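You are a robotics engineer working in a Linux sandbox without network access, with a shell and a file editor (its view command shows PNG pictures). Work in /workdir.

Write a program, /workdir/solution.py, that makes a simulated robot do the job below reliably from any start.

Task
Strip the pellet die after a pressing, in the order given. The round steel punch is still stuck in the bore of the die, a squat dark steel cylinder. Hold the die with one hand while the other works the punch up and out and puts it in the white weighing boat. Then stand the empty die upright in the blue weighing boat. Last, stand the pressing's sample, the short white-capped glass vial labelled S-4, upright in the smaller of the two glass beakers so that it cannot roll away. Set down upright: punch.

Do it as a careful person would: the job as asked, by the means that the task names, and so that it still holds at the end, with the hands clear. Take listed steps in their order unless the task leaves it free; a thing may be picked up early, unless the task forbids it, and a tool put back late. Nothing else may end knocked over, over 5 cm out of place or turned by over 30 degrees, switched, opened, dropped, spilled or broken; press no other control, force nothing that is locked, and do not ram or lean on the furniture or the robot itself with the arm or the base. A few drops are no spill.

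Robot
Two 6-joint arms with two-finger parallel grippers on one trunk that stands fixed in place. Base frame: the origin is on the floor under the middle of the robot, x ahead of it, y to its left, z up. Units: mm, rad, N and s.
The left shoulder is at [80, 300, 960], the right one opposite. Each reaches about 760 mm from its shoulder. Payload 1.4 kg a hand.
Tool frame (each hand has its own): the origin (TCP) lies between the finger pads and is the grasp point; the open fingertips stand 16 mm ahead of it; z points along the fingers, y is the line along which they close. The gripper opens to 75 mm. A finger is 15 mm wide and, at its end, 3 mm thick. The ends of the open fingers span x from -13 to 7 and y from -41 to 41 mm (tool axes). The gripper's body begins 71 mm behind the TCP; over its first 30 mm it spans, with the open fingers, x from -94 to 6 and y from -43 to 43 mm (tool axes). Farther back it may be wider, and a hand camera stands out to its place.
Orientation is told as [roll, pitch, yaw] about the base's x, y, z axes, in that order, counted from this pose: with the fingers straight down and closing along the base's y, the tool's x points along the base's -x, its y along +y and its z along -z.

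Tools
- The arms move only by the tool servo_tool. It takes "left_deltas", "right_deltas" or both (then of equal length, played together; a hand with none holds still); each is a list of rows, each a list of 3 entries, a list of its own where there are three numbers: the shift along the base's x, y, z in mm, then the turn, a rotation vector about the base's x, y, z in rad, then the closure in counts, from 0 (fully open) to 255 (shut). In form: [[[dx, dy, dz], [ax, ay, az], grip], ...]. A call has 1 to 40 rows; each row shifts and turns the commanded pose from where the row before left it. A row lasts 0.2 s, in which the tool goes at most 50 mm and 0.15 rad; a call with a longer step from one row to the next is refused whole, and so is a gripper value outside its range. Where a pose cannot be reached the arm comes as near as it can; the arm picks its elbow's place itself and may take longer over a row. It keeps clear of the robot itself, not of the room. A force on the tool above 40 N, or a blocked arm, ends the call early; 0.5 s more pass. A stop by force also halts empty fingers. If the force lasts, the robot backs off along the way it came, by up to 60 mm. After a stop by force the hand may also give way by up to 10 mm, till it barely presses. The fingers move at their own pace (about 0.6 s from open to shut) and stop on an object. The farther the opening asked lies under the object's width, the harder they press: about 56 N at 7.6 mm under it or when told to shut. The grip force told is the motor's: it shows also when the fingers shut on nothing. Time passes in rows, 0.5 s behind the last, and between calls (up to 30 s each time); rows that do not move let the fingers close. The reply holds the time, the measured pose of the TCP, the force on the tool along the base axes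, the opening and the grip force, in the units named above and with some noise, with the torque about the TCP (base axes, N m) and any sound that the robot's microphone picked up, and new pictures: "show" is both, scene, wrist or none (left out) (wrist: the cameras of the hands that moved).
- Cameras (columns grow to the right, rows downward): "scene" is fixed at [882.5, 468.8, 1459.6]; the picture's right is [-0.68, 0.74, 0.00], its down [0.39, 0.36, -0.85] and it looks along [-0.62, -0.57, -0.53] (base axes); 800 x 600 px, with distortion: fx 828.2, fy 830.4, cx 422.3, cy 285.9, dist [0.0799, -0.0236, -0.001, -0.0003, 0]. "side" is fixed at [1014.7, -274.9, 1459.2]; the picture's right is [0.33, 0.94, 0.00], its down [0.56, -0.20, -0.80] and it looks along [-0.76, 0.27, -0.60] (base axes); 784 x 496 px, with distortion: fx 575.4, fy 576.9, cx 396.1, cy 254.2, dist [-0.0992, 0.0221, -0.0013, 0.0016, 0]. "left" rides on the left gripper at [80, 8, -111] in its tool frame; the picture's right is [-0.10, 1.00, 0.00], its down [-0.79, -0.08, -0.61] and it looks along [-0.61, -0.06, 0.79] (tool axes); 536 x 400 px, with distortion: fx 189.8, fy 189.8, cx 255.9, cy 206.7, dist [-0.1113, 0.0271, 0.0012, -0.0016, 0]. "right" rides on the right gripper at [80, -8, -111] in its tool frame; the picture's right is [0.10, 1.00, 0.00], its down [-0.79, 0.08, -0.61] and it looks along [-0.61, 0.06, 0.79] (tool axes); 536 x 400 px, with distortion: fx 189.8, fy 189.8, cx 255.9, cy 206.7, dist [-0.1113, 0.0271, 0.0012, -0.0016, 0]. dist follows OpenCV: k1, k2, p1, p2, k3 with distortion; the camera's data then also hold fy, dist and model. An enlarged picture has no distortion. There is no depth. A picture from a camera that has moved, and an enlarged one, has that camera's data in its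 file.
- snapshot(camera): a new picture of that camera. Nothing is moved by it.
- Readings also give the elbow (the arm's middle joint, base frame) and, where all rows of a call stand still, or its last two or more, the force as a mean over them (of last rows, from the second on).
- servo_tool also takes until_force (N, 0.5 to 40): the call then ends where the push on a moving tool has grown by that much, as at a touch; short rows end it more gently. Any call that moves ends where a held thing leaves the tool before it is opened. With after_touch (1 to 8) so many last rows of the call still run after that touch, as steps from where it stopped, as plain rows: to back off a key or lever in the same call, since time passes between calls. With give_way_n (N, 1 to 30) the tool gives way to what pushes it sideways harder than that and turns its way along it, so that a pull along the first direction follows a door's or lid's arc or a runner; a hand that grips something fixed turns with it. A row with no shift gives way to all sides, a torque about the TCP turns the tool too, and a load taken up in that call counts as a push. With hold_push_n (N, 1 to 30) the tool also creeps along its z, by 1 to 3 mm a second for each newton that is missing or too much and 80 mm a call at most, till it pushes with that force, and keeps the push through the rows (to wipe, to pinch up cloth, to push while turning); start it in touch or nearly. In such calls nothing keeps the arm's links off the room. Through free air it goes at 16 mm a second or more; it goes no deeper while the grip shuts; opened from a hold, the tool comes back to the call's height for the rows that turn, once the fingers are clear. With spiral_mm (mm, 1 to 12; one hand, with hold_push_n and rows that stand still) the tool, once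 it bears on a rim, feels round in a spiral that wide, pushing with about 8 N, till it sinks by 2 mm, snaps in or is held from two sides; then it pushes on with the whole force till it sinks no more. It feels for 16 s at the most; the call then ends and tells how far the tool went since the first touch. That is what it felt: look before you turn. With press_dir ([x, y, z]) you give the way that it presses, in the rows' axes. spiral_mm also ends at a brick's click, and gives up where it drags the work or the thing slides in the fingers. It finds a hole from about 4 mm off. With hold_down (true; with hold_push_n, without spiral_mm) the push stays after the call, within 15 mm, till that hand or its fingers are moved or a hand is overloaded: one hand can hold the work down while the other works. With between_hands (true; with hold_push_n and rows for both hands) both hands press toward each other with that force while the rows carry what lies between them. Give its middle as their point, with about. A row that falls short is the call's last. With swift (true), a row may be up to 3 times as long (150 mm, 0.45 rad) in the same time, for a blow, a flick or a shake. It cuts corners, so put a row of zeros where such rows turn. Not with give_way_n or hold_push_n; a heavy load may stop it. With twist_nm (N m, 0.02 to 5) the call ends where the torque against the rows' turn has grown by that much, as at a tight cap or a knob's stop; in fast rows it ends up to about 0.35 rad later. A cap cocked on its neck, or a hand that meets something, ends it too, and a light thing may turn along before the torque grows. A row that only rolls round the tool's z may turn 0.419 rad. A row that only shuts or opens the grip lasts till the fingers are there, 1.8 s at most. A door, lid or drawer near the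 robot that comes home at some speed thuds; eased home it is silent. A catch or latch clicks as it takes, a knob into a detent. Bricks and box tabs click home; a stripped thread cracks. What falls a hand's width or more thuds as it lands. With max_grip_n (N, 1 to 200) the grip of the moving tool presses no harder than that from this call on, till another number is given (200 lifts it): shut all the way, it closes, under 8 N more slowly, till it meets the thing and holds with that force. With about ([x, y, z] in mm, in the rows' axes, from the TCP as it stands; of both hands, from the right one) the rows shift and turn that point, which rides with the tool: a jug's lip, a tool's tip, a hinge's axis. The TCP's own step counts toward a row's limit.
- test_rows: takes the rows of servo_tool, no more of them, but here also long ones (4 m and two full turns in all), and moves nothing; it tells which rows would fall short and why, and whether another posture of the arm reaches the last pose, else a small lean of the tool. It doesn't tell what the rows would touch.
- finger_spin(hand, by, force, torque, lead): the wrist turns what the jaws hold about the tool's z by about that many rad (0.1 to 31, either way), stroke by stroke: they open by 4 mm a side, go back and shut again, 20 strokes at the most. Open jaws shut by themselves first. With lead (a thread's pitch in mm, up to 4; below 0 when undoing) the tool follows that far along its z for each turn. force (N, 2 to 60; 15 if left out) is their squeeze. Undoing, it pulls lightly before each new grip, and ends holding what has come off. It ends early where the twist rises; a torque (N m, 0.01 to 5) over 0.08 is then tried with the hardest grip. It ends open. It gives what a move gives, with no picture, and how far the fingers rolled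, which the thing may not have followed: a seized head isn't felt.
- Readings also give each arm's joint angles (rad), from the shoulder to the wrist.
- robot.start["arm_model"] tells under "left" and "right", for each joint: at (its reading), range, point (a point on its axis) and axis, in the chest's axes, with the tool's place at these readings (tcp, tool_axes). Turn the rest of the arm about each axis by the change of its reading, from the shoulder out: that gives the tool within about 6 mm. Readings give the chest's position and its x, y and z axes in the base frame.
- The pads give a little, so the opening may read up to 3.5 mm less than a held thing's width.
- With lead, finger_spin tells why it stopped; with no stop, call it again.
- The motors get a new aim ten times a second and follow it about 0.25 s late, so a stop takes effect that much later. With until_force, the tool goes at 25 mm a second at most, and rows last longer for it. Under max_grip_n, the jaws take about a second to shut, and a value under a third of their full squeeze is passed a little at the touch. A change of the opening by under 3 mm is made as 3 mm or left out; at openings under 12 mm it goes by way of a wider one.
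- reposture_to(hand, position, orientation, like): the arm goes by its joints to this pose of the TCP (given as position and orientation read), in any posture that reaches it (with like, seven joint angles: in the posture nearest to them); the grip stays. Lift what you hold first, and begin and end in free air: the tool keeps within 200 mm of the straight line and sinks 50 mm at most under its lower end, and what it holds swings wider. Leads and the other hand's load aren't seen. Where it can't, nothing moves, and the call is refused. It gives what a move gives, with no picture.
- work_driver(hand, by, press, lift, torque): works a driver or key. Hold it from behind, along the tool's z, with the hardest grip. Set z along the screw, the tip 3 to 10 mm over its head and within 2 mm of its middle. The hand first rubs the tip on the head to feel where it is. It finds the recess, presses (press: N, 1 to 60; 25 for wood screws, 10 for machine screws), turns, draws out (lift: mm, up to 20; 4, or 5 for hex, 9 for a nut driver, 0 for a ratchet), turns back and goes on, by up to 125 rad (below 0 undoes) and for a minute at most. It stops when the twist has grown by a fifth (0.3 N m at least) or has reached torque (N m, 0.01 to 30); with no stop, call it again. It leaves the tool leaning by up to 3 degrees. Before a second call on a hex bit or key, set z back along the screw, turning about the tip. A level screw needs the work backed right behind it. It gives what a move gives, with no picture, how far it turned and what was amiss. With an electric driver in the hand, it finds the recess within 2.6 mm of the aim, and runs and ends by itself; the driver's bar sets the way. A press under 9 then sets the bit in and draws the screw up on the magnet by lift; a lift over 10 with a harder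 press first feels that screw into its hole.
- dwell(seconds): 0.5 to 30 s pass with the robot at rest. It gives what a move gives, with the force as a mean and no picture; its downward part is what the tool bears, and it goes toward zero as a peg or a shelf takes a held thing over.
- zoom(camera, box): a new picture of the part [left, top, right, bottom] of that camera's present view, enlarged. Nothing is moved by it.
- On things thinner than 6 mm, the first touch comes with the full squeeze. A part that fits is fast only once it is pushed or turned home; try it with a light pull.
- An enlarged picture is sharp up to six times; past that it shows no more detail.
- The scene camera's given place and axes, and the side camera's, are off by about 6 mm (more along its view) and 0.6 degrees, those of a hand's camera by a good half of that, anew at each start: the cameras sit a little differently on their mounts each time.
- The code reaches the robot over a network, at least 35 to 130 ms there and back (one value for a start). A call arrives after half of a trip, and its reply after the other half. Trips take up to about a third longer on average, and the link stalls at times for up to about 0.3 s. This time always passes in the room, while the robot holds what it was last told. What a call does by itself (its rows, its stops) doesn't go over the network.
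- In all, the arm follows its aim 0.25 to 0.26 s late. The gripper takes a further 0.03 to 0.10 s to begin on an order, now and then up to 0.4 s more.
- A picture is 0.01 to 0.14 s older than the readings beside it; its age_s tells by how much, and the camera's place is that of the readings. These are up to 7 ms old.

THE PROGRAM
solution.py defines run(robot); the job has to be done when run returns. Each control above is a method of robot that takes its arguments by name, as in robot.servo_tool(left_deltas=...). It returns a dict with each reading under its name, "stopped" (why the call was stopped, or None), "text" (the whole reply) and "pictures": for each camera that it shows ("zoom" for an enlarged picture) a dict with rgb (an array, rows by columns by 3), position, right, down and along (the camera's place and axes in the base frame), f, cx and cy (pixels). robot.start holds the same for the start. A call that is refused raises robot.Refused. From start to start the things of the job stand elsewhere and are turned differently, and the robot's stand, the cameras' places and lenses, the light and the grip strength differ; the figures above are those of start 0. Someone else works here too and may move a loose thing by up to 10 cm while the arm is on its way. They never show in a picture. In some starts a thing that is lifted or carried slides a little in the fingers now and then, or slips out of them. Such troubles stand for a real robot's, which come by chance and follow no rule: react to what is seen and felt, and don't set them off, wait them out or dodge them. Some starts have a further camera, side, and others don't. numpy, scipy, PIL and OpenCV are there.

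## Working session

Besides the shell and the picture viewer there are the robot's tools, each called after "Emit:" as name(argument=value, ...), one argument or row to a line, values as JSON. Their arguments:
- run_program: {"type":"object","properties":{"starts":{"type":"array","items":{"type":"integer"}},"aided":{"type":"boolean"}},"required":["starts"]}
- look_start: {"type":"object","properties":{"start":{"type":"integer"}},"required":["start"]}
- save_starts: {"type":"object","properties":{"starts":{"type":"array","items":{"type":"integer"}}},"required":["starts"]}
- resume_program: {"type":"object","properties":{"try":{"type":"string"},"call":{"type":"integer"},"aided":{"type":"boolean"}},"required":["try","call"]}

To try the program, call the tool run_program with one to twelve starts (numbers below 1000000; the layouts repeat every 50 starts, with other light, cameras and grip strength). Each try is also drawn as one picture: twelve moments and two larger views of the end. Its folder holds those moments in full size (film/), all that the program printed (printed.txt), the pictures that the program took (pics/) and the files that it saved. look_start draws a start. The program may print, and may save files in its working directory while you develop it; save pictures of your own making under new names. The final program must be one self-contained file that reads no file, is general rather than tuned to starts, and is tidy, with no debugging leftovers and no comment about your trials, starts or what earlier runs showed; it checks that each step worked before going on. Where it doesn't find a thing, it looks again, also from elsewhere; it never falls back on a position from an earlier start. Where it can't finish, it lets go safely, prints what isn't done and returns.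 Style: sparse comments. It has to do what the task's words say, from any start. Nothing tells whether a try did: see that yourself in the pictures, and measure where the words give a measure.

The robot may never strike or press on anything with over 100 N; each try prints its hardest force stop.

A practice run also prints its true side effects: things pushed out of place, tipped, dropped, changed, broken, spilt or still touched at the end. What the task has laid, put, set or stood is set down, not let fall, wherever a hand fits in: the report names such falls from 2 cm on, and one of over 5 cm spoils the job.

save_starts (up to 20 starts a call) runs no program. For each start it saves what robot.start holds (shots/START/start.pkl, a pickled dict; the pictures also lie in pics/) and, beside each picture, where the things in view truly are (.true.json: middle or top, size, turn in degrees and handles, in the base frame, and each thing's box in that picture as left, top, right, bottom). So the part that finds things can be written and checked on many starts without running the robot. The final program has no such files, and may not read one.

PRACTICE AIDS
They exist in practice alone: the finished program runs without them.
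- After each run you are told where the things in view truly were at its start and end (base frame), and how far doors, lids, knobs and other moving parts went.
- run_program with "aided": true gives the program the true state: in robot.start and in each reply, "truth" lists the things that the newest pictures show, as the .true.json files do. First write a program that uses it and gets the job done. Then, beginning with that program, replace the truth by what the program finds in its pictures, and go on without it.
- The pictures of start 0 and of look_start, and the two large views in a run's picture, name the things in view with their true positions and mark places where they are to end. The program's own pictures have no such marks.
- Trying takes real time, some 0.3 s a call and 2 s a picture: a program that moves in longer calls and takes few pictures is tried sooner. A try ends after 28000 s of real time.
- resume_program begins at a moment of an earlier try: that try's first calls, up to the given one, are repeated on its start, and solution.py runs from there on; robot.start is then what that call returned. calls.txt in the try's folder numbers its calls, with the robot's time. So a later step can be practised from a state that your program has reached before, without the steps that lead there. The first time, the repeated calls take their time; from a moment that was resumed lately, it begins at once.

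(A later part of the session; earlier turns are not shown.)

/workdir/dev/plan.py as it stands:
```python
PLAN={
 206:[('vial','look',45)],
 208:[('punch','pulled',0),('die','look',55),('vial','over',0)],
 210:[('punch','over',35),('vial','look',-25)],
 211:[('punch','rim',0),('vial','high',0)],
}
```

View /workdir/runs/019_start206/looks9.jpg

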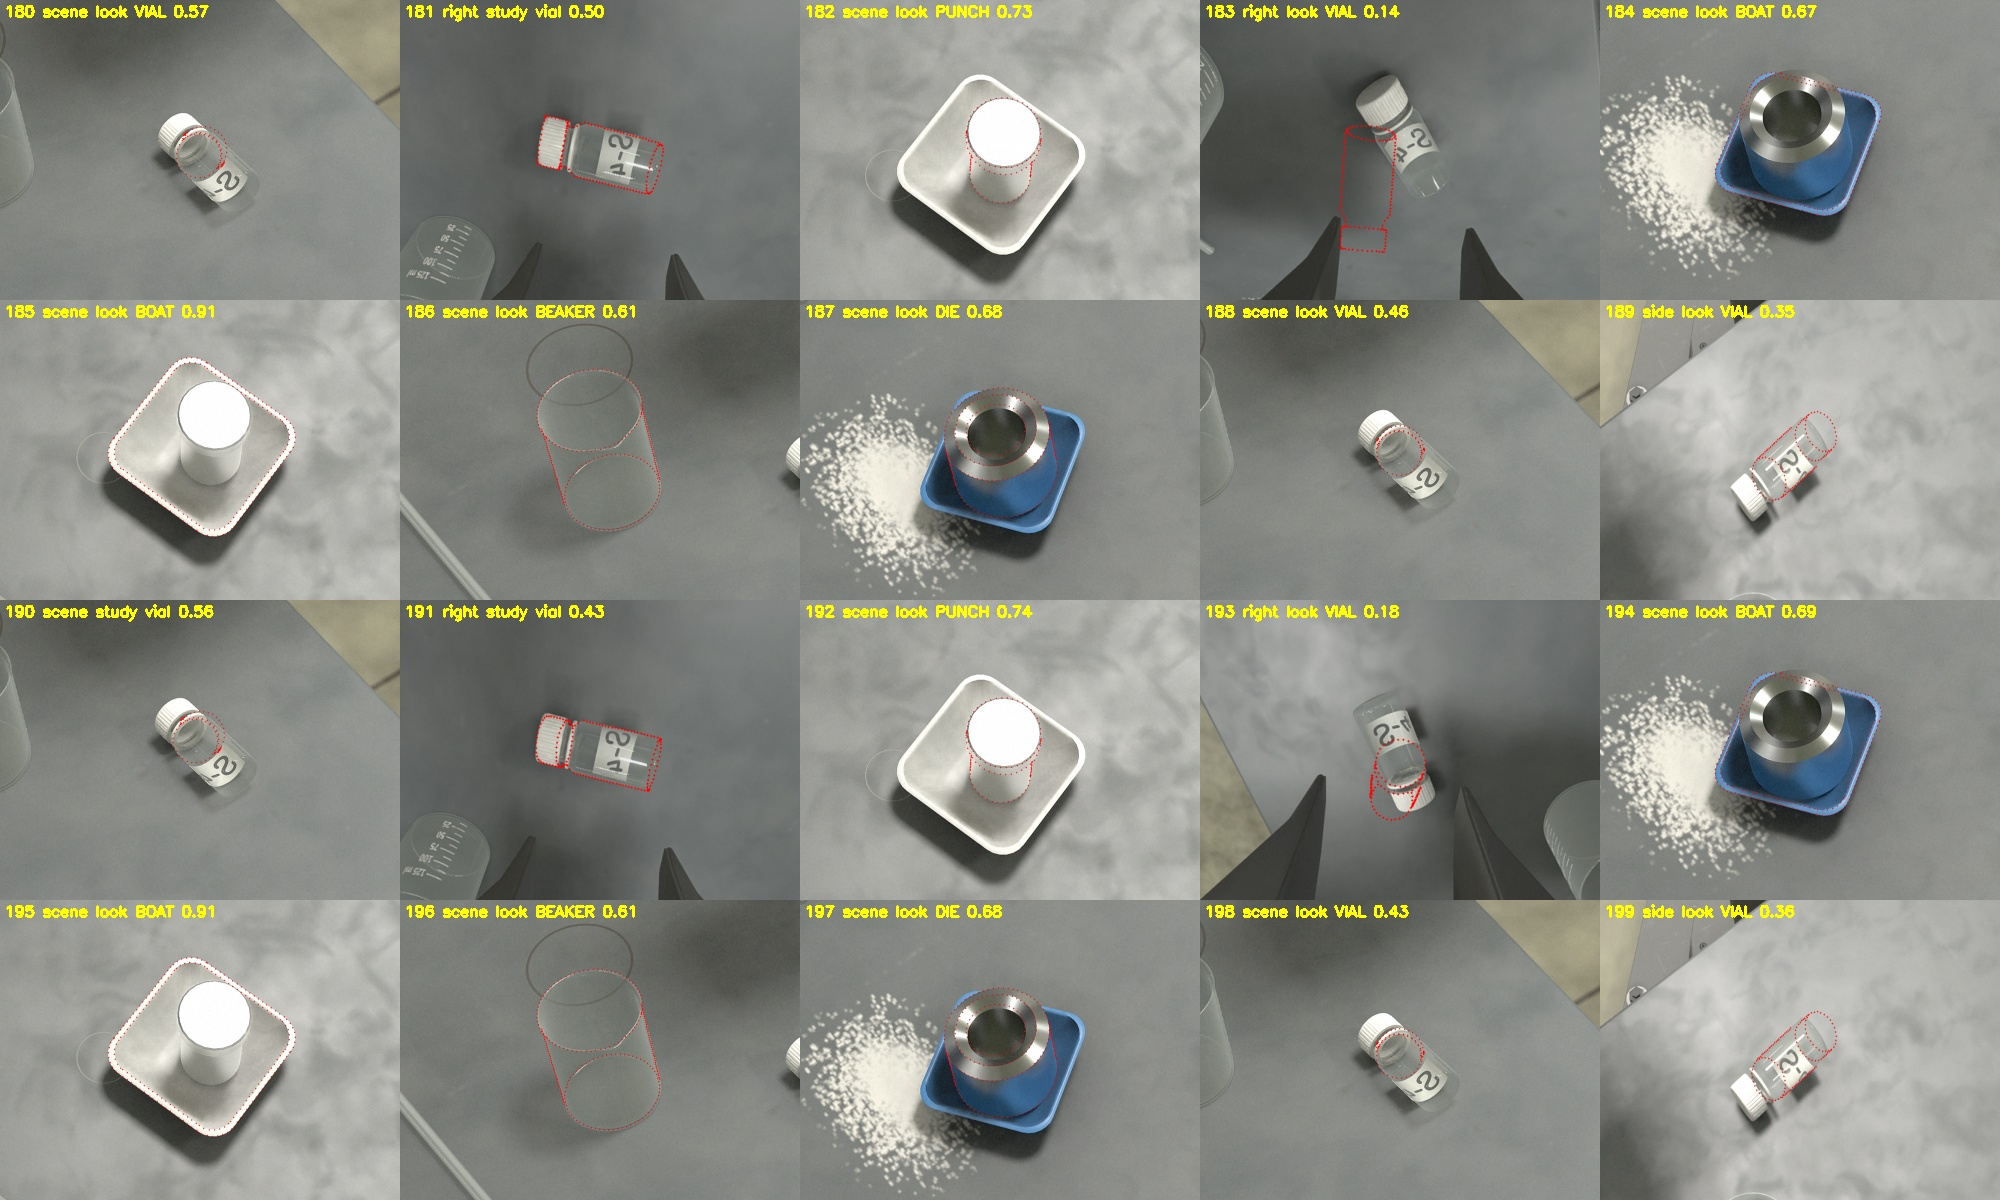

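```bash
cd /workdir; cat dev/rec.py; cat dev/faults.py; cat dev/common.py | head -40; ./lg2 019_start208 | grep -B6 -A3 -E '! (pick|put|set_down)|MOVE off' | head -70
```

```text
from main import *
from common import save,sheet
import pickle
np.set_printoptions(precision=1,suppress=True,linewidth=200)
def recs(run): return pickle.load(open(f'/workdir/runs/{run}/rec.pkl','rb'))
def view_of(r):
    eye,axes,f,c=r['geo']
    return View(dict(rgb=cv2.imdecode(r['jpg'],1),position=eye,right=axes[0],down=axes[1],along=axes[2],f=f[0],fy=f[1],cx=c[0]+.5,cy=c[1]+.5))
import os, re, main
from main import *
# start -> list of (thing, when, tip degrees); when: 'lift' (start of put), 'look' (after sight_vessel), 'over' (before set_down)
PLAN={
 106:[('punch','look',45),('vial','look',45)],
 107:[('punch','lift',0),('die','look',0),('vial','look',0)],
 108:[('punch','pulled',0),('die','look',55),('vial','over',0)],
 109:[('punch','over',0),('die','rim',0),('vial','lift',40)],
}
exec(open('/workdir/dev/plan.py').read()) if os.path.exists('/workdir/dev/plan.py') else None
def install(S,P):
    m=re.search(r'start(\d+)',os.getcwd()); todo=list(PLAN.get(int(m.group(1)),[])) if m else []
    def drop(job,hand,when):
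        f=next((f for f in todo if hand.held and f[0]==hand.held.name and f[1]==when),None)
        if not f: return
        todo.remove(f); P('FAULT',f,'cargo',hand.cargo.pos)
        tip=np.radians(f[2])*(1 if lean_of(hand.pose.rot)<45 else -1); axis=np.cross(forward(hand.pose.rot),UP); n=int(abs(tip)/0.12)+1; Z=[0,0,0]
        shift=forward(hand.pose.rot)*14 if when=='rim' else np.zeros(3)
        wide=int(255*(1-min(hand.width+12,75)/75))
        rows=[[[0,0,12*(when=='lift' and abs(tip)>0)],Z,255]]+[[(shift/n).tolist(),(axis*tip/n).tolist(),255]]*n+[[Z,Z,255]]*3+[[Z,Z,wide]]*4+[[[0,0,8],Z,wide]]*4+[[(-shift/n).tolist(),(-axis*tip/n).tolist(),wide]]*n+[[Z,Z,255]]*4
        r=job.robot.servo_tool(**{hand.name+'_deltas':rows})
        hand.aim=joints_for(hand.side,shifted(pose_for(hand.side,hand.aim),up=32)); hand.note(r)
        job.play({hand:hand.rows()})
    put,sv,sd,wg=Job.put,Job.sight_vessel,Job.set_down,Job.pull
    def put2(j,h,v): drop(j,h,'lift'); return put(j,h,v)
    def sv2(j,h,v):
        r=sv(j,h,v); drop(j,h,'look'); return r
    def sd2(j,h,*a): drop(j,h,'over'); drop(j,h,'rim'); return sd(j,h,*a)
    def wg2(j,h,*a):
        r=wg(j,h,*a)
        if any(f[1]=='pulled' for f in todo): j.move({h:[shifted(h.pose,up=8)]},13); drop(j,h,'pulled')
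        return r
    Job.put,Job.sight_vessel,Job.set_down,Job.pull=put2,sv2,sd2,wg2
    route=Job.move
    def move2(j,paths,step=30.0,within=None):
        route(j,paths,step,within)
        if step==18 and within==4:
            for h in paths: drop(j,h,'high')
    Job.move=move2
import pickle, json, glob, os, numpy as np, cv2
def load(s):
    return pickle.load(open(f'/workdir/shots/{s}/start.pkl','rb'))
def truth(s,cam='scene'):
    return json.load(open(f'/workdir/shots/{s}/pics/000_{cam}.true.json'))['things']
def save(name,rgb): cv2.imwrite(name,cv2.cvtColor(np.ascontiguousarray(rgb),cv2.COLOR_RGB2BGR))
def sheet(ims,cols):
    h=max(i.shape[0] for i in ims); w=max(i.shape[1] for i in ims)
    rows=(len(ims)+cols-1)//cols
    out=np.zeros((rows*h,cols*w,3),np.uint8)
    for k,i in enumerate(ims):
        out[k//cols*h:k//cols*h+i.shape[0],k%cols*w:k%cols*w+i.shape[1]]=i
    return out
def layout(s):
    t=truth(s); o={}
    b=[x for x in t if x['name']=='weighing boat']
    o['white'],o['blue']=b[0],b[1]
    for n,k in (('pellet die','die'),('die punch','punch'),('small beaker','beaker')):
        o[k]=[x for x in t if x['name']==n][0]
    o['vial']=[x for x in t if x['name']=='vial'][0]
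    return o
 0.0 #0 cwd /workdir/runs/019_start208
 4.7 #17 stock B[629.3 75.2] W[458.8 162.5] die [506.4 3.] | vial [ 467.3 -196.1 859. ]
 4.7 #17 roomier_spot left 0.17 = [526.4 63.] 
 4.7 #17 plan_transfer die g31   = (0.79 g31 left -30.00 30) 
 4.7 #17 > approach left die -30 30 [0, 1, 2, 3]
 30.4 #32 MOVE off left [1.4 0. 1.8] calls 6 q [-34.3 41.5 66.6 40.5 0.6 -4.2]
 37.6 #39 MOVE off left [-2. 1.7 -5. ] calls 6 q [-34.2 41.5 64.3 43.5 0.2 -4. ]
 37.6 #40 > put_aside left
 49.3 #56 stock B[649.8 16.4] W[457.8 166.5] die [522.2 65.2] | vial [ 467. -195.5 859. ]
 49.3 #56 > approach right die 90 59 [0, 1]
--
133.6 #118 stock B[649.9 17.7] W[457.7 167.2] die [523.5 65.2] | vial [ 466.9 -195.4 859. ] | punch [529.1 66.6 908.3] TILT 36
133.6 #118 > set_upright punch
133.6 #118 plan_transfer punch g44   = (0.79 g44 left -29.92 30) 
133.6 #118 plan_transfer punch g44   = (0.79 g44 right 30.08 30) 
133.6 #118 > approach left punch -29 30 [0, 1, 2, 3]
138.4 #120 DEPTH PUNCH 0.19 -> 0.20 [-3. 1.7 1.5]
138.4 #120 ! pick the punch isn't where it was
141.6 #126 look_for_punch_in_die DIE
141.6 #130 look_for_punch_in_die DIE
141.6 #132 stock B[649.9 18.] W[457.7 167.4] die [523.5 65.3] | vial [ 466.9 -195.3 859. ] | punch [525.6 66. 907.6] TILT 33
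--
198.2 #179 > put left white boat
217.7 #202 stock B[649.9 18.] W[458.3 167.2] die [521. 67.1] | vial [ 466.9 -195.2 859. ] | punch [457. 171.1 863. ]
217.7 #202 plan_transfer die g31   blue boat = (0.79 g31 left 0.00 55) 
217.7 #202 > approach left die 0 55 [0, 1, 2, 3]
238.1 #221 > put left blue boat
240.2 #223 FAULT ('die', 'look', 55) cargo [569.7 -9.3 897.4]
257.1 #240 MOVE off left [ 2. -2.4 3.8] calls 6 q [-26.1 46.7 69.6 5.7 -0.4 -1.7]
266.4 #250 study[91] scene die [641.3 9.4 898.7] axis [-0.23, 0.94, -0.24] 0.44 | true [631. 23. 891.] tilt 18
266.4 #251 study[92] side die [639.7 18.8 872.6] axis [-0.28, 0.16, 0.95] 0.75 | true [631. 23. 891.] tilt 18
266.4 #253 stock B[635.6 30.6] W[458.1 168.] die [637.9 19.9 875.3] TILT 18 | vial [ 466.7 -195.1 859. ] | punch [456.9 171.3 863. ]
266.4 #253 > set_upright die
266.4 #253 plan_transfer die g31   = (0.79 g31 left -20.70 30) 
266.4 #253 plan_transfer die g31   = (0.79 g31 right 39.30 55) 
266.4 #253 > approach left die -20 30 [0, 1, 2, 3]
293.9 #274 MOVE off left [-1. 0.4 -3.2] calls 6 q [-25.6 49.4 60.2 21. 0.1 -6.3]
302.0 #281 MOVE off left [ -3.5 2.1 -10.1] calls 6 q [-25.5 48.9 59.7 22.9 -0. -6.3]
302.0 #281 ! pick the left hand doesn't get to its place
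302.0 #281 > put_aside left
321.6 #303 stock B[637.7 36.6] W[458.2 167.5] die [516.7 28.7] | vial [ 466.8 -195.2 859. ] | punch [457.1 171.2 863. ]
321.6 #303 plan_transfer die g31   blue boat = (0.79 g31 left -30.00 50) 
--
365.3 #348 stock B[621.9 42.] W[458.2 167.4] die [621.8 42.7 867. ] | vial [ 466.8 -195.2 859. ] | punch [457.1 171.2 863. ]
365.3 #348 plan_transfer vial g57   small beaker = (0.79 g57 right 10.00 32) 
365.3 #348 > approach right vial 10 32 [0, 1, 2, 3]
381.8 #363 > put right small beaker
383.5 #365 DEPTH BEAKER 0.43 -> 0.43 [-3.4 -0.7 0.9]
392.4 #375 FAULT ('vial', 'over', 0) cargo [ 561.8 -165.5 881.3]
400.6 #377 ! put the vial left the fingers
405.4 #385 stock B[621.9 41.9] W[458.2 167.5] die [621.8 42.7 867. ] | vial [ 561.7 -165.7 863. ] | punch [457. 171.2 863. ]
405.4 #385 end; real 764 {'servo_tool': 523, 'zoom': 165, 'snapshot': 8}
```

```bash
cd /workdir; grep -n -A7 'MOVE off' runs/019_start208/log.txt | cut -c1-200 | head -70; grep -A7 'MOVE off' runs/019_start210/log.txt | cut -c1-200 | head -50
```

```text
30: 30.4 #32   MOVE off left [1.4 0.  1.8] calls 6 q [-34.3  41.5  66.6  40.5   0.6  -4.2]
31- 30.4 #32       dq [-1.4 -7.   5.4 -6.2 -0.4 -1. ] lag [ 1.4 21.1 -6.4 -0.9  0.6  5. ] [-2.1, 1.8, 0.5]
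32- 30.4 #32       dq [-0.4  5.5 -5.3  4.1  0.1 -0.7] lag [  2.8  15.7 -15.1   9.    0.5   5.8] [-1.8, 0.3, -0.2]
33- 30.4 #32       dq [ 1.3  6.2 -5.2 -1.8  0.7 -0.8] lag [ 1.5 -6.5  4.1 -3.2 -0.2  6.6] [0.9, -1.3, -0.2]
34- 30.4 #32       dq [ 1.2  5.1  2.2 -3.1 -1.7  2.4] lag [ -0.5 -11.6   1.9   3.3   1.6   4.2] [1.4, -1.1, -0.2]
35- 30.4 #32       dq [-2.3  3.8  3.1  5.7  2.9  1.6] lag [  1.1 -15.4  -6.7   7.3   1.1  -1.1] [0.0, -0.2, -1.3]
36- 30.4 #32       dq [ 3.7  1.1 -7.9  3.6 -7.4  1.4] lag [  0.7 -16.5  -7.2  -9.4   2.3  -2.5] [-5.1, 3.2, -3.5]
37- 30.4 #32   arrived [1.4 0.  1.8] shift [ 7.7 -1.3  0. ] err [0.2 0.2 0.1 1.  1.2 0.5]
--
40: 37.6 #39   MOVE off left [-2.   1.7 -5. ] calls 6 q [-34.2  41.5  64.3  43.5   0.2  -4. ]
41- 37.6 #39       dq [-2.5  9.3 17.3 22.6  0.6 -0.8] lag [  3.3 -23.9 -26.1 -16.3   1.   -0.9] [-11.5, 8.0, -5.2]
42- 37.6 #39       dq [ 2.8  7.5 17.5 22.1 -1.9  0.4] lag [  0.5 -31.5 -43.6 -52.4   2.9  -1.3] [-1.5, 1.9, -5.5]
43- 37.6 #39       dq [ 1.   9.1 -0.6  7.7  1.3 -1.6] lag [ -0.5 -40.5 -42.9 -60.    1.6   0.3] [-4.5, 2.6, -9.1]
44- 37.6 #39       dq [ 0.7  9.6 -3.4 -1.3 -0.2 -0.5] lag [ -1.1 -50.2 -39.6 -58.8   1.8   2.8] [0.2, -0.8, -7.3]
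45- 37.6 #39       dq [-0.5  8.5  0.1 -3.4  1.9 -0.7] lag [ -0.6 -58.7 -28.7 -54.   -0.1   3.5] [4.1, -3.3, -7.3]
46- 37.6 #39       dq [ 2.1  3.7  9.2  0.8 -6.1  4.6] lag [ -2.7 -62.4 -37.9 -43.4   6.   -1.1] [7.2, -5.4, -6.8]
47- 37.6 #40   held[12] left LOADED0 0.64 [23.4  0.3 39.5] d [-1.   0.3 -0.6] tilt 150.1 | true [497.   3. 886.] tilt 1
--
189:175.8 #156   MOVE off left [ -3.5   2.7 -15. ] calls 1 q [-33.3  48.7  42.2  62.7 -10.4  18.5]
190-175.8 #156       dq [ 0.7  7.8 36.2 -7.5 -0.6  0.9] lag [  2.4  35.4 -43.3  27.2   4.7  -4.9] [-10.3, 6.1, -4.7]
191-175.8 #156 > park right
192-175.8 #156 > park left
193-179.8 #158   look[58] scene BOAT 0.93 [649.9  17.3 861.2] d [-0.  -0.7  1.2] tilt 0.4 | true [644.  13. 870.] tilt 0
194-179.8 #158 locate blue boat = True 
195-179.8 #159   look[59] scene BOAT 0.79 [457.5 168.3 858.8] d [-0.1  0.9 -1.2] tilt 0.4 | true [452. 165. 870.] tilt 0
196-179.8 #159 locate white boat = True 
--
266:257.1 #240   MOVE off left [ 2.  -2.4  3.8] calls 6 q [-26.1  46.7  69.6   5.7  -0.4  -1.7]
267-257.1 #240       dq [ -1.9 -27.5  45.6 -12.9   6.1   4.2] lag [   3.9 -107.4  334.1 -814.1  -15.8   10.7] [9.8, -4.8, -4.2]
268-257.1 #240       dq [  1.1 -13.7  -0.6   1.2  -6.2   2.8] lag [   4.9  -78.1  320.5 -801.8  -14.2   -2.3] [-5.4, 2.1, -4.0]
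269-257.1 #240       dq [ 0.  -0.9 -7.8 -1.4  1.8 -1.1] lag [   4.9  -77.3  328.5 -799.2   -5.7   -1.1] [-12.5, 6.3, -4.9]
270-257.1 #240       dq [ -2.1   1.8 -10.9  -1.9   0.2  -0.1] lag [   7.   -78.9  353.6 -796.3   -8.6   -0.6] [-6.5, 3.4, -3.0]
271-257.1 #240       dq [  2.    1.8 -10.2  -3.8  -3.9   0. ] lag [   5.   -84.6  363.9 -791.5   -4.7   -0.6] [0.9, -0.8, -0.9]
272-257.1 #240       dq [-2.2  0.4 -6.2 -8.4  1.4 -3.2] lag [   4.5  -89.2  370.3 -782.    -3.4    2.6] [9.4, -3.0, -1.6]
273-259.0 #241    at left [655.2  15.  906.9] tilt 56.4 load -0.6
--
277:261.8 #243   MOVE off left [  5.1  -0.5 -16.2] calls 1 q [-25.8  51.4  53.1  19.8  -0.4  -1.6]
278-261.8 #243       dq [   2.7   78.5 -111.5   84.2   -0.7    2.9] lag [   2.3 -177.7  550.  -772.6   -2.6    2.9] [-9.3, 4.2, -1.9]
279-261.8 #243 > park right
280-261.8 #243 > park left
281:266.4 #244   MOVE off left [ 38.1   6.5 -84.2] calls 1 q [  7.  -18.9 127.   30.8  -1.4   7.3]
282-266.4 #244       dq [ -67.5  124.5  256.  -369.2  118.4   -1.6] lag [  72.5 -302.1  294.  -403.3 -131.    14.1] [3.3, -0.4, 0.2]
283-266.4 #245   look[86] scene BOAT 0.72 [635.6  29.4 862. ] d [-14.3  11.4   2. ] tilt 0.3 | true [629.  25. 870.] tilt 0
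284-266.4 #245 locate blue boat = True 
285-266.4 #246   look[87] scene BOAT 0.76 [458.  168.7 859.1] d [-0.3  1.4 -0.9] tilt 0.4 | true [453. 165. 870.] tilt 0
286-266.4 #246 locate white boat = True 
287-266.4 #247   look[88] scene BEAKER 0.70 [ 557.4 -176.3  868.6] d [ 0.7 -3.5  9.6] tilt 0.7 | true [ 551. -177.  898.] tilt 0
288-266.4 #247 locate small beaker = True 
--
308:293.9 #274   MOVE off left [-1.   0.4 -3.2] calls 6 q [-25.6  49.4  60.2  21.    0.1  -6.3]
309-293.9 #274       dq [ -0.7  27.1 -63.3  37.9   7.5   2.2] lag [  -8.5 -201.4  564.2 -763.5   33.8   17.8] [-3.4, 3.3, -0.1]
310-293.9 #274       dq [ -1.   -9.3  55.1 -19.1  -6.5   2.8] lag [  -7.5 -208.1  523.1 -758.4   30.3   14.1] [8.3, -4.8, -0.1]
311-293.9 #274       dq [  0.4  -2.4 -33.6   9.9   3.9   1.9] lag [  -7.9 -189.7  542.7 -754.3   36.4   12.2] [-9.2, 4.5, -1.7]
312-293.9 #274       dq [ 0.5 -0.8 13.7 -6.9  2.1 -0.2] lag [  -8.4 -188.9  543.1 -761.4   31.1   12.4] [-2.3, 1.7, -0.2]
313-293.9 #274       dq [ -1.   -0.1 -13.2   9.2  -0.7   2.7] lag [  -7.4 -188.8  542.3 -756.6   28.     9.8] [-6.2, 4.0, -1.8]
314-293.9 #274       dq [ 1.9  1.6  6.3 -2.2 -6.9 -2. ] lag [  -9.3 -190.4  550.  -768.4   34.9    6.3] [1.4, -1.2, 1.2]
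315-293.9 #274   arrived [-1.   0.4 -3.2] shift [ 5.2 -5.6  0. ] err [ 0.1  0.2 -0.2  1.9  1.   1.1]
--
318:302.0 #281   MOVE off left [ -3.5   2.1 -10.1] calls 6 q [-25.5  48.9  59.7  22.9  -0.   -6.3]
319-302.0 #281       dq [  0.1  28.9 -33.   52.5  -2.4  -0.4] lag [  -9.6 -232.9  568.8 -806.7   37.7    7.3] [-10.1, 4.3, -5.5]
320-302.0 #281       dq [ -0.8 -14.   67.1 -44.1   0.1  -0.4] lag [  -8.8 -221.2  515.6 -776.6   38.8    7.6] [0.6, 0.5, -4.1]
321-302.0 #281       dq [ -1.3  28.4 -38.8  64.1  -0.    0. ] lag [  -7.4 -233.6  540.4 -826.7   38.9    7.6] [-10.6, 5.3, -7.3]
322-302.0 #281       dq [  2.1 -25.   69.3 -19.2  -1.9  -0.4] lag [  -9.5 -224.6  485.1 -821.6   40.8    8. ] [10.1, -4.8, -4.1]
323-302.0 #281       dq [ -0.6  -2.  -41.9  33.9   1.3   0.3] lag [  -9.  -206.6  513.  -841.5   39.5    7.7] [-6.1, 4.0, -5.7]
324-302.0 #281       dq [  1.4  -3.   36.9 -18.8  -3.    1. ] lag [ -10.4 -203.5  490.1 -836.7   42.4    6.7] [1.4, -0.5, -3.3]
325-302.0 #281 ! pick the left hand doesn't get to its place
--
337:317.6 #296   MOVE off left [16.7 -9.2 16.4] calls 1 q [-31.4  39.5  57.6  46.3  -0.4  -2.6]
338-317.6 #296       dq [   1.6   42.3 -115.7   21.3   -0.4    1.3] lag [   2.5 -319.3  620.  -704.8    2.5    6.2] [-7.4, 5.0, -3.1]
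339-317.6 #296 > park left
162.0 #150   MOVE off left [ 0.9 -0.7 -1.9] calls 6 q [-44.7  45.5  62.6  72.1  31.1 -97.9]
162.0 #150       dq [-3.9  0.2 -6.8  3.1  1.6 -7.8] lag [ -5.7 -51.4  66.7 -54.8   7.   -1.4] [3.2, -4.8, -2.1]
162.0 #150       dq [  1.5  -4.4  13.6 -12.4   2.3   7.1] lag [  0.5 -47.   53.2 -42.1   2.8   1.6] [2.7, -4.7, -2.5]
162.0 #150       dq [ 0.1 -2.5  5.7  5.8 -0.  -2.2] lag [ -1.  -28.5  33.5 -33.7   1.1  -6.2] [-2.9, 3.7, -3.6]
162.0 #150       dq [ 1.7 -4.6 -8.5 -6.7 -6.4 -0.6] lag [ -2.7 -24.   41.9 -41.6   7.5  -1.7] [1.8, -1.2, -1.3]
162.0 #150       dq [-1.7  1.9 -4.7 16.2  2.4 -3.2] lag [ -2.9 -25.8  60.8 -42.4  15.4   1.8] [-4.1, 5.7, -1.9]
162.0 #150       dq [ -0.2   1.8   4.6 -11.7   1.6   7.5] lag [ -0.9 -32.5  56.  -45.6   9.1   0.2] [-1.6, 1.4, -2.6]
163.2 #151    at left [435.6  16.5 885.4] tilt 32.1 load -0.6
--
167.0 #154   MOVE off left [  0.7  -1.  -28.5] calls 1 q [-44.6  46.7  46.   87.4  31.1 -98.3]
167.0 #154       dq [  -0.2  -64.7  235.  -173.3   -0.7    2.1] lag [  -1.7   51.2 -181.1   40.3   -7.8   -4.6] [3.3, -3.2, 1.6]
170.7 #155   MOVE off left [ 2.7 17.8 24.3] calls 1 q [ 10.3 -29.6 112.5  47.9  -3.6   8.2]
170.7 #155       dq [ 14.2 -67.7   2.4 -63.2  63.8  59.7] lag [ -14.2  102.9 -183.5  103.5  -77.   -54.3] [2.0, -2.3, 1.7]
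170.7 #156   look[71] scene BOAT 0.76 [ 549.1 -144.7  861.3] d [-1.9  6.   1.3] tilt 0.5 | true [ 540. -150.  870.] tilt 0
170.7 #156 locate blue boat = True 
170.7 #157   look[72] scene BOAT 0.70 [549.4  33.  861.6] d [-3.9  5.3  1.6] tilt 0.7 | true [540.  27. 870.] tilt 0
170.7 #157 locate white boat = True 
170.7 #158   look[73] scene BEAKER 0.78 [ 524.7 -276.6  871. ] d [-3.  14.9 12. ] tilt 0.7 | true [ 520. -295.  898.] tilt 0
170.7 #158 locate small beaker = True 
--
205.4 #189   MOVE off left [-0.6  1.3 -3.1] calls 6 q [-40.5   7.  138.  -31.8   4.2  -4. ]
205.4 #189       dq [ -1.4  12.6 -10.7  -5.5  -2.   -0.7] lag [  35.2    9.  -154.3   88.9 -114.3  -36.7] [0.4, -0.4, 0.4]
205.4 #189       dq [-0.4  7.8  3.6 -3.4  3.6 -0.8] lag [  36.6  -14.7 -157.9  106.4 -117.9  -36. ] [2.7, -1.8, -4.3]
205.4 #189       dq [-0.4 -9.   2.  11.9 -2.4  3.7] lag [  37.    -5.8 -171.9   94.3 -124.4  -39.7] [-1.5, 1.9, -6.3]
205.4 #189       dq [-0.9 -5.9 -2.6 -0.2  4.2 -3.3] lag [  37.9   16.  -171.4   80.3 -123.8  -45.3] [-3.3, 3.8, -1.3]
205.4 #189       dq [  1.    6.8   1.6 -22.6  -4.1  -1.7] lag [  36.9    9.2 -165.6  103.1 -125.7  -35.7] [0.3, -0.9, -0.1]
205.4 #189       dq [-1.1  4.4  0.6  5.4  5.9  2.5] lag [  37.9  -11.1 -168.9  112.1 -121.4  -37.1] [3.0, -2.3, -4.0]
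206.7 #190    at left [422.9  25.3 909.8] tilt 65.1 load -0.6
--
212.8 #193   MOVE off left [-14.5   6.1   7.6] calls 1 q [ 12.3 -29.  112.6  53.9 -10.1   5.6]
212.8 #193       dq [ 66.6 -49.7   0.5  40.2 -58.4  26.9] lag [ -21.3  102.6 -172.3   91.2  -72.8  -66.4] [-1.5, -0.3, -4.6]
212.8 #194   look[82] scene BOAT 0.77 [ 549.1 -144.6  860.7] d [-0.4  1.3  0.7] tilt 0.5 | true [ 540. -150.  870.] tilt 0
212.8 #194 locate blue boat = True 
212.8 #195   look[83] scene BOAT 0.71 [549.4  33.1 861.5] d [-0.4  1.2  1.5] tilt 0.6 | true [540.  27. 870.] tilt 0
212.8 #195 locate white boat = True 
212.8 #196   look[84] scene BEAKER 0.78 [ 524.7 -276.7  870.5] d [-2.8 13.8 11.5] tilt 0.7 | true [ 520. -295.  898.] tilt 0
212.8 #196 locate small beaker = True 
--
258.3 #236   MOVE off left [ -7.5   4.9 -18. ] calls 6 q [-29.8  42.7  58.1  49.8  -0.7  -2.3]
258.3 #236       dq [  5.7 -72.4 148.6 -87.   -4.7   4.3] lag [  20.4  184.  -447.5  236.8  -99.8  -37.5] [-5.3, 1.7, -3.1]
258.3 #236       dq [  0.3 -51.3 105.9 -60.7   0.3  -7.1] lag [  12.1  235.  -553.4  298.   -90.   -40.4] [-6.4, 5.0, -4.2]
258.3 #236       dq [ -0.1 -13.8  78.4 -21.1   2.6   0.7] lag [  12.1  248.6 -585.   319.4  -92.5  -31.1] [-9.2, 4.5, -4.7]
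258.3 #236       dq [-1.7  6.8 65.7  3.1  0.8  4.7] lag [  13.9  241.5 -572.3  314.2  -95.2  -35.8] [1.7, -0.2, -1.9]
258.3 #236       dq [-1.7  5.2 48.4 10.7  1.4 -4.7] lag [  15.5  220.  -555.   294.8  -96.6  -40.3] [6.6, -3.5, -0.6]
258.3 #236       dq [ 1.7  6.3 46.6 -5.6 -2.5  2.2] lag [  13.8  213.4 -553.2  288.2  -94.1  -33.5] [-0.6, 0.4, -3.2]
258.3 #236 ! put the left hand doesn't get to its place
--
272.8 #250   MOVE off left [ -5.2   5.7 -13.6] calls 1 q [-39.2  34.7  64.7  51.7   1.2  -6.3]
272.8 #250       dq [  2.3 -33.4 105.8 -62.3  -0.8   2.3] lag [  24.7  178.4 -445.9  260.9  -99.7  -33.5] [-4.0, 2.8, -3.7]
272.8 #250 > park left
```

```bash
cd /workdir; ./lg2 019_start210 | head -60; cat runs/019_start210/printed.txt
```

```text
 0.0 #0 cwd /workdir/runs/019_start210
 4.9 #25 > from_above left 170
 26.0 #34 > from_above right 170
 32.3 #56 > from_above left 170
 47.1 #66 > from_above right 170
 53.3 #70 stock B[ 552.6 -156.1] W[567. 20.4] die [460.6 -49.2] | vial [ 409.6 -255. 859. ]
 53.3 #70 > approach right die 90 59 [0, 1]
 59.6 #74 > approach left die -90 63 [0, 1, 2, 3]
 75.4 #87 > approach right die 90 59 [2, 3]
 98.3 #106 > put left white boat
105.0 #112 FAULT ('punch', 'over', 35) cargo [566.1 19.6 887.9]
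111.8 #114 ! put the punch left the fingers
123.6 #127 study[65] scene punch [531.6 40.7 876.7] axis [0.9, -0.41, 0.12] 0.72 | true [543. 28. 882.] tilt 83
123.6 #127 stock B[ 551. -150.7] W[553.3 27.7] die [459.8 -45.2] | vial [ 418.9 -245.6 859. ] | punch [531.4 41. 877.1] TILT 83
123.6 #127 > set_upright punch
123.6 #127 plan_transfer punch g44   = (-2.63 g44 left -24.67 65) 
123.6 #127 plan_transfer punch g44   = (-0.23 g44 right 5.33 65) 
123.6 #127 plan_transfer punch g18   = (0.79 g18 left -24.67 120) 
123.6 #127 plan_transfer punch g18   = (0.42 g18 right -14.67 130) 
123.6 #127 > approach left punch -24 120 [0, 1, 2, 3]
144.8 #140 > put_aside left
162.0 #150 MOVE off left [ 0.9 -0.7 -1.9] calls 6 q [-44.7 45.5 62.6 72.1 31.1 -97.9]
170.7 #161 stock B[ 549.4 -145.9] W[549.8 31.9] die [459.7 -44.5] | vial [ 418.6 -245. 859. ] | punch [428. 11.7 874.3] TILT 86
170.7 #161 > set_upright punch
170.7 #161 plan_transfer punch g44   = (0.19 g44 left 40.10 65) 
170.7 #161 plan_transfer punch g44   = (-2.96 g44 right 40.10 65) 
170.7 #161 > approach left punch 40 65 [0, 1, 2, 3]
192.5 #179 > put_aside left
205.4 #189 MOVE off left [-0.6 1.3 -3.1] calls 6 q [-40.5 7. 138. -31.8 4.2 -4. ]
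212.8 #199 study[87] scene die [409.2 -47.3 897.4] axis [0.25, -0.93, -0.27] 0.24 | true [394. -88. 880.] tilt 0
212.8 #200 study[88] side die [433.7 -60.1 885.1] axis [-0.87, -0.48, 0.09] 0.25 | true [394. -88. 880.] tilt 0
212.8 #202 study[89] scene die [ 560.4 -124.8 888.9] axis [-0.56, -0.77, -0.31] 0.44 | true [394. -88. 880.] tilt 0
212.8 #203 study[90] scene die [540.2 52.9 881.7] axis [0.71, -0.43, 0.55] 0.47 | true [394. -88. 880.] tilt 0
212.8 #207 stock B[ 549.2 -145.2] W[549.7 32.1] die [403.6 -81.1] | vial [ 418.6 -244.6 859. ] | punch [427.1 20.8]
212.8 #207 plan_transfer punch g44   white boat = (0.78 g44 left -40.00 30) 
212.8 #207 > approach left punch -40 30 [0, 1, 2, 3]
248.4 #227 > put left white boat
258.3 #236 MOVE off left [ -7.5 4.9 -18. ] calls 6 q [-29.8 42.7 58.1 49.8 -0.7 -2.3]
258.3 #236 ! put the left hand doesn't get to its place
258.3 #236 > put_aside left
276.9 #257 stock B[ 549.1 -144.8] W[520.5 49.2] die [403.5 -80.9] | vial [ 418.6 -244.4 859. ] | punch [466.7 -15.6]
276.9 #257 plan_transfer punch g44   white boat = (0.79 g44 left -10.00 30) 
276.9 #257 > approach left punch -10 30 [0, 1, 2, 3]
303.1 #281 > put left white boat
321.4 #302 stock B[ 549. -144.6] W[520.6 49.1] die [403.4 -80.4] | vial [ 418.5 -243.8 859. ] | punch [516.2 49.4 863. ]
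321.4 #302 plan_transfer die g31   blue boat = (0.79 g31 right 30.00 30) 
321.4 #302 > approach right die 30 30 [0, 1, 2, 3]
343.1 #321 > put right blue boat
359.7 #339 stock B[ 548.3 -143.8] W[520.6 49.4] die [ 548.7 -145. 867. ] | vial [ 418.5 -243.9 859. ] | punch [516.3 49.2 863. ]
359.7 #339 plan_transfer vial g57   small beaker = (0.79 g57 right 10.00 24) 
359.7 #339 > approach right vial 10 24 [0, 1, 2, 3]
377.3 #355 > put right small beaker
379.1 #357 FAULT ('vial', 'look', -25) cargo [ 465.2 -243.3 874.8]
386.0 #359 ! put the vial left the fingers
388.5 #367 study[147] scene vial [ 499.5 -285.8 873.4] axis [-0.98, -0.18, -0.02] 0.20 | true [ 559. -229. 874.] tilt 94
388.5 #368 study[148] side vial [ 460.8 -289.1 863.1] axis [0.25, 0.25, 0.93] 0.25 | true [ 559. -229. 874.] tilt 94
388.5 #370 study[149] scene vial [ 593.5 -206.9 889.8] axis [-0.96, -0.23, -0.18] 0.57 | true [ 559. -229. 874.] tilt 94
388.5 #371 study[150] scene vial [ 593.9 -208.4 888.4] axis [-0.96, -0.22, -0.18] 0.57 | true [ 559. -229. 874.] tilt 94
388.5 #379 > from_above right 120
412.6 #381 study[158] right vial [ 596.3 -220.9 878. ] axis [-0.99, -0.14, -0.05] 0.68 | true [ 559. -229. 874.] tilt 94
Setback: the punch left the fingers.
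Setback: the left hand doesn't get to its place.
Setback: the vial left the fingers.
Setback: the vial left the fingers.
Done: the punch, the die and the vial stand in their places.
```

```bash
cd /workdir/runs; for d in 017* 018* 016*; do echo $d $(awk '/> pick /{t=$5} /> set_down/{s=1} / at (left|right)/{l=$NF} /> put /{}' $d/log.txt); done >/dev/null; grep -h -A12 '> set_down' 017*/log.txt | grep -E 'set_down|grip| at ' | head -40 | cut -c1-150; grep -c . 017*/log.txt; grep -h 'MOVE off' 01[6-9]*/log.txt | wc -l
```

```text
 61.5 #59 > set_down left [565.2 227.7 917.6] 13
 66.2 #63    at left [562.6 228.3 916. ] tilt 61.9 load -0.6
 67.2 #64    at left [562.6 228.3 914. ] tilt 61.6 load -0.6
 67.2 #64 grip left 46.00 = None width 46.1 force 0.0
 74.8 #68    at right [496.6 -16.3 898.5] tilt 58.6 load 0.0
 74.8 #68 grip right 73.50 = None width 73.6 force 0.1
107.6 #103 > set_down right [ 587.8 -120.8  909.1] 13
110.7 #105    at right [ 585.9 -121.7  907.8] tilt 34.2 load -0.6
111.9 #106    at right [ 586.  -121.4  908.3] tilt 34.2 load -0.6
111.9 #106 grip right 64.50 = None width 64.6 force 0.0
137.8 #134 > set_down right [ 568.7 -339.3  936.7] 3.50
144.5 #141    at right [ 565.  -338.8  933.4] tilt 31.2 load -0.6
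145.8 #142    at right [ 565.  -338.9  933.5] tilt 31.2 load -0.6
145.8 #142 grip right 26.90 = None width 26.6 force 0.1
100.8 #112 > set_down left [558.9 239.7 922.1] 13
104.0 #114    at left [557.6 240.1 920.8] tilt 64.0 load -0.6
105.0 #115    at left [556.8 240.3 915.6] tilt 63.4 load -0.6
105.0 #115 grip left 45.80 = None width 45.8 force 0.0
111.5 #119    at right [513.6  45.6 896.6] tilt 58.5 load 0.0
111.5 #119 grip right 73.60 = None width 73.6 force 0.1
142.3 #150 > set_down left [654.7  99.6 909.3] 13
145.6 #152    at left [654.3  99.9 907.9] tilt 43.2 load -0.6
146.7 #153    at left [654.   99.7 902.8] tilt 42.8 load -0.6
146.7 #153 grip left 64.60 = None width 64.4 force 0.0
179.5 #188 > set_down right [ 562.7 -223.5  936.7] 3.50
187.5 #195    at right [ 559.4 -222.9  934.3] tilt 31.3 load -0.6
188.8 #196    at right [ 559.5 -223.7  934.3] tilt 31.3 load -0.6
188.8 #196 grip right 27.10 = None width 26.6 force 0.0
 56.0 #63 > set_down left [426.4   4.1 903.6] 13
 61.3 #68    at left [424.1   6.2 902.7] tilt 28.8 load -0.6
 62.3 #69    at left [424.9   5.4 898. ] tilt 29.0 load -0.6
 62.3 #69 grip left 64.60 = None width 64.6 force 0.1
115.7 #114 > set_down left [496.2 232.  915.4] 13
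119.1 #116    at left [494.2 231.8 913.9] tilt 62.5 load -0.6
120.2 #117    at left [493.8 231.8 911.6] tilt 62.3 load -0.6
120.2 #117 grip left 45.90 = None width 45.8 force 0.1
126.3 #121    at right [420.1  -3.7 899.7] tilt 58.9 load 0.0
126.3 #121 grip right 73.60 = None width 73.7 force 0.0
155.1 #150 > set_down left [588.2  79.2 909.5] 13
159.3 #153    at left [585.8  79.6 908.3] tilt 39.6 load -0.6
017_start1/log.txt:169
017_start107/log.txt:217
017_start17/log.txt:233
017_start3/log.txt:560
97
```

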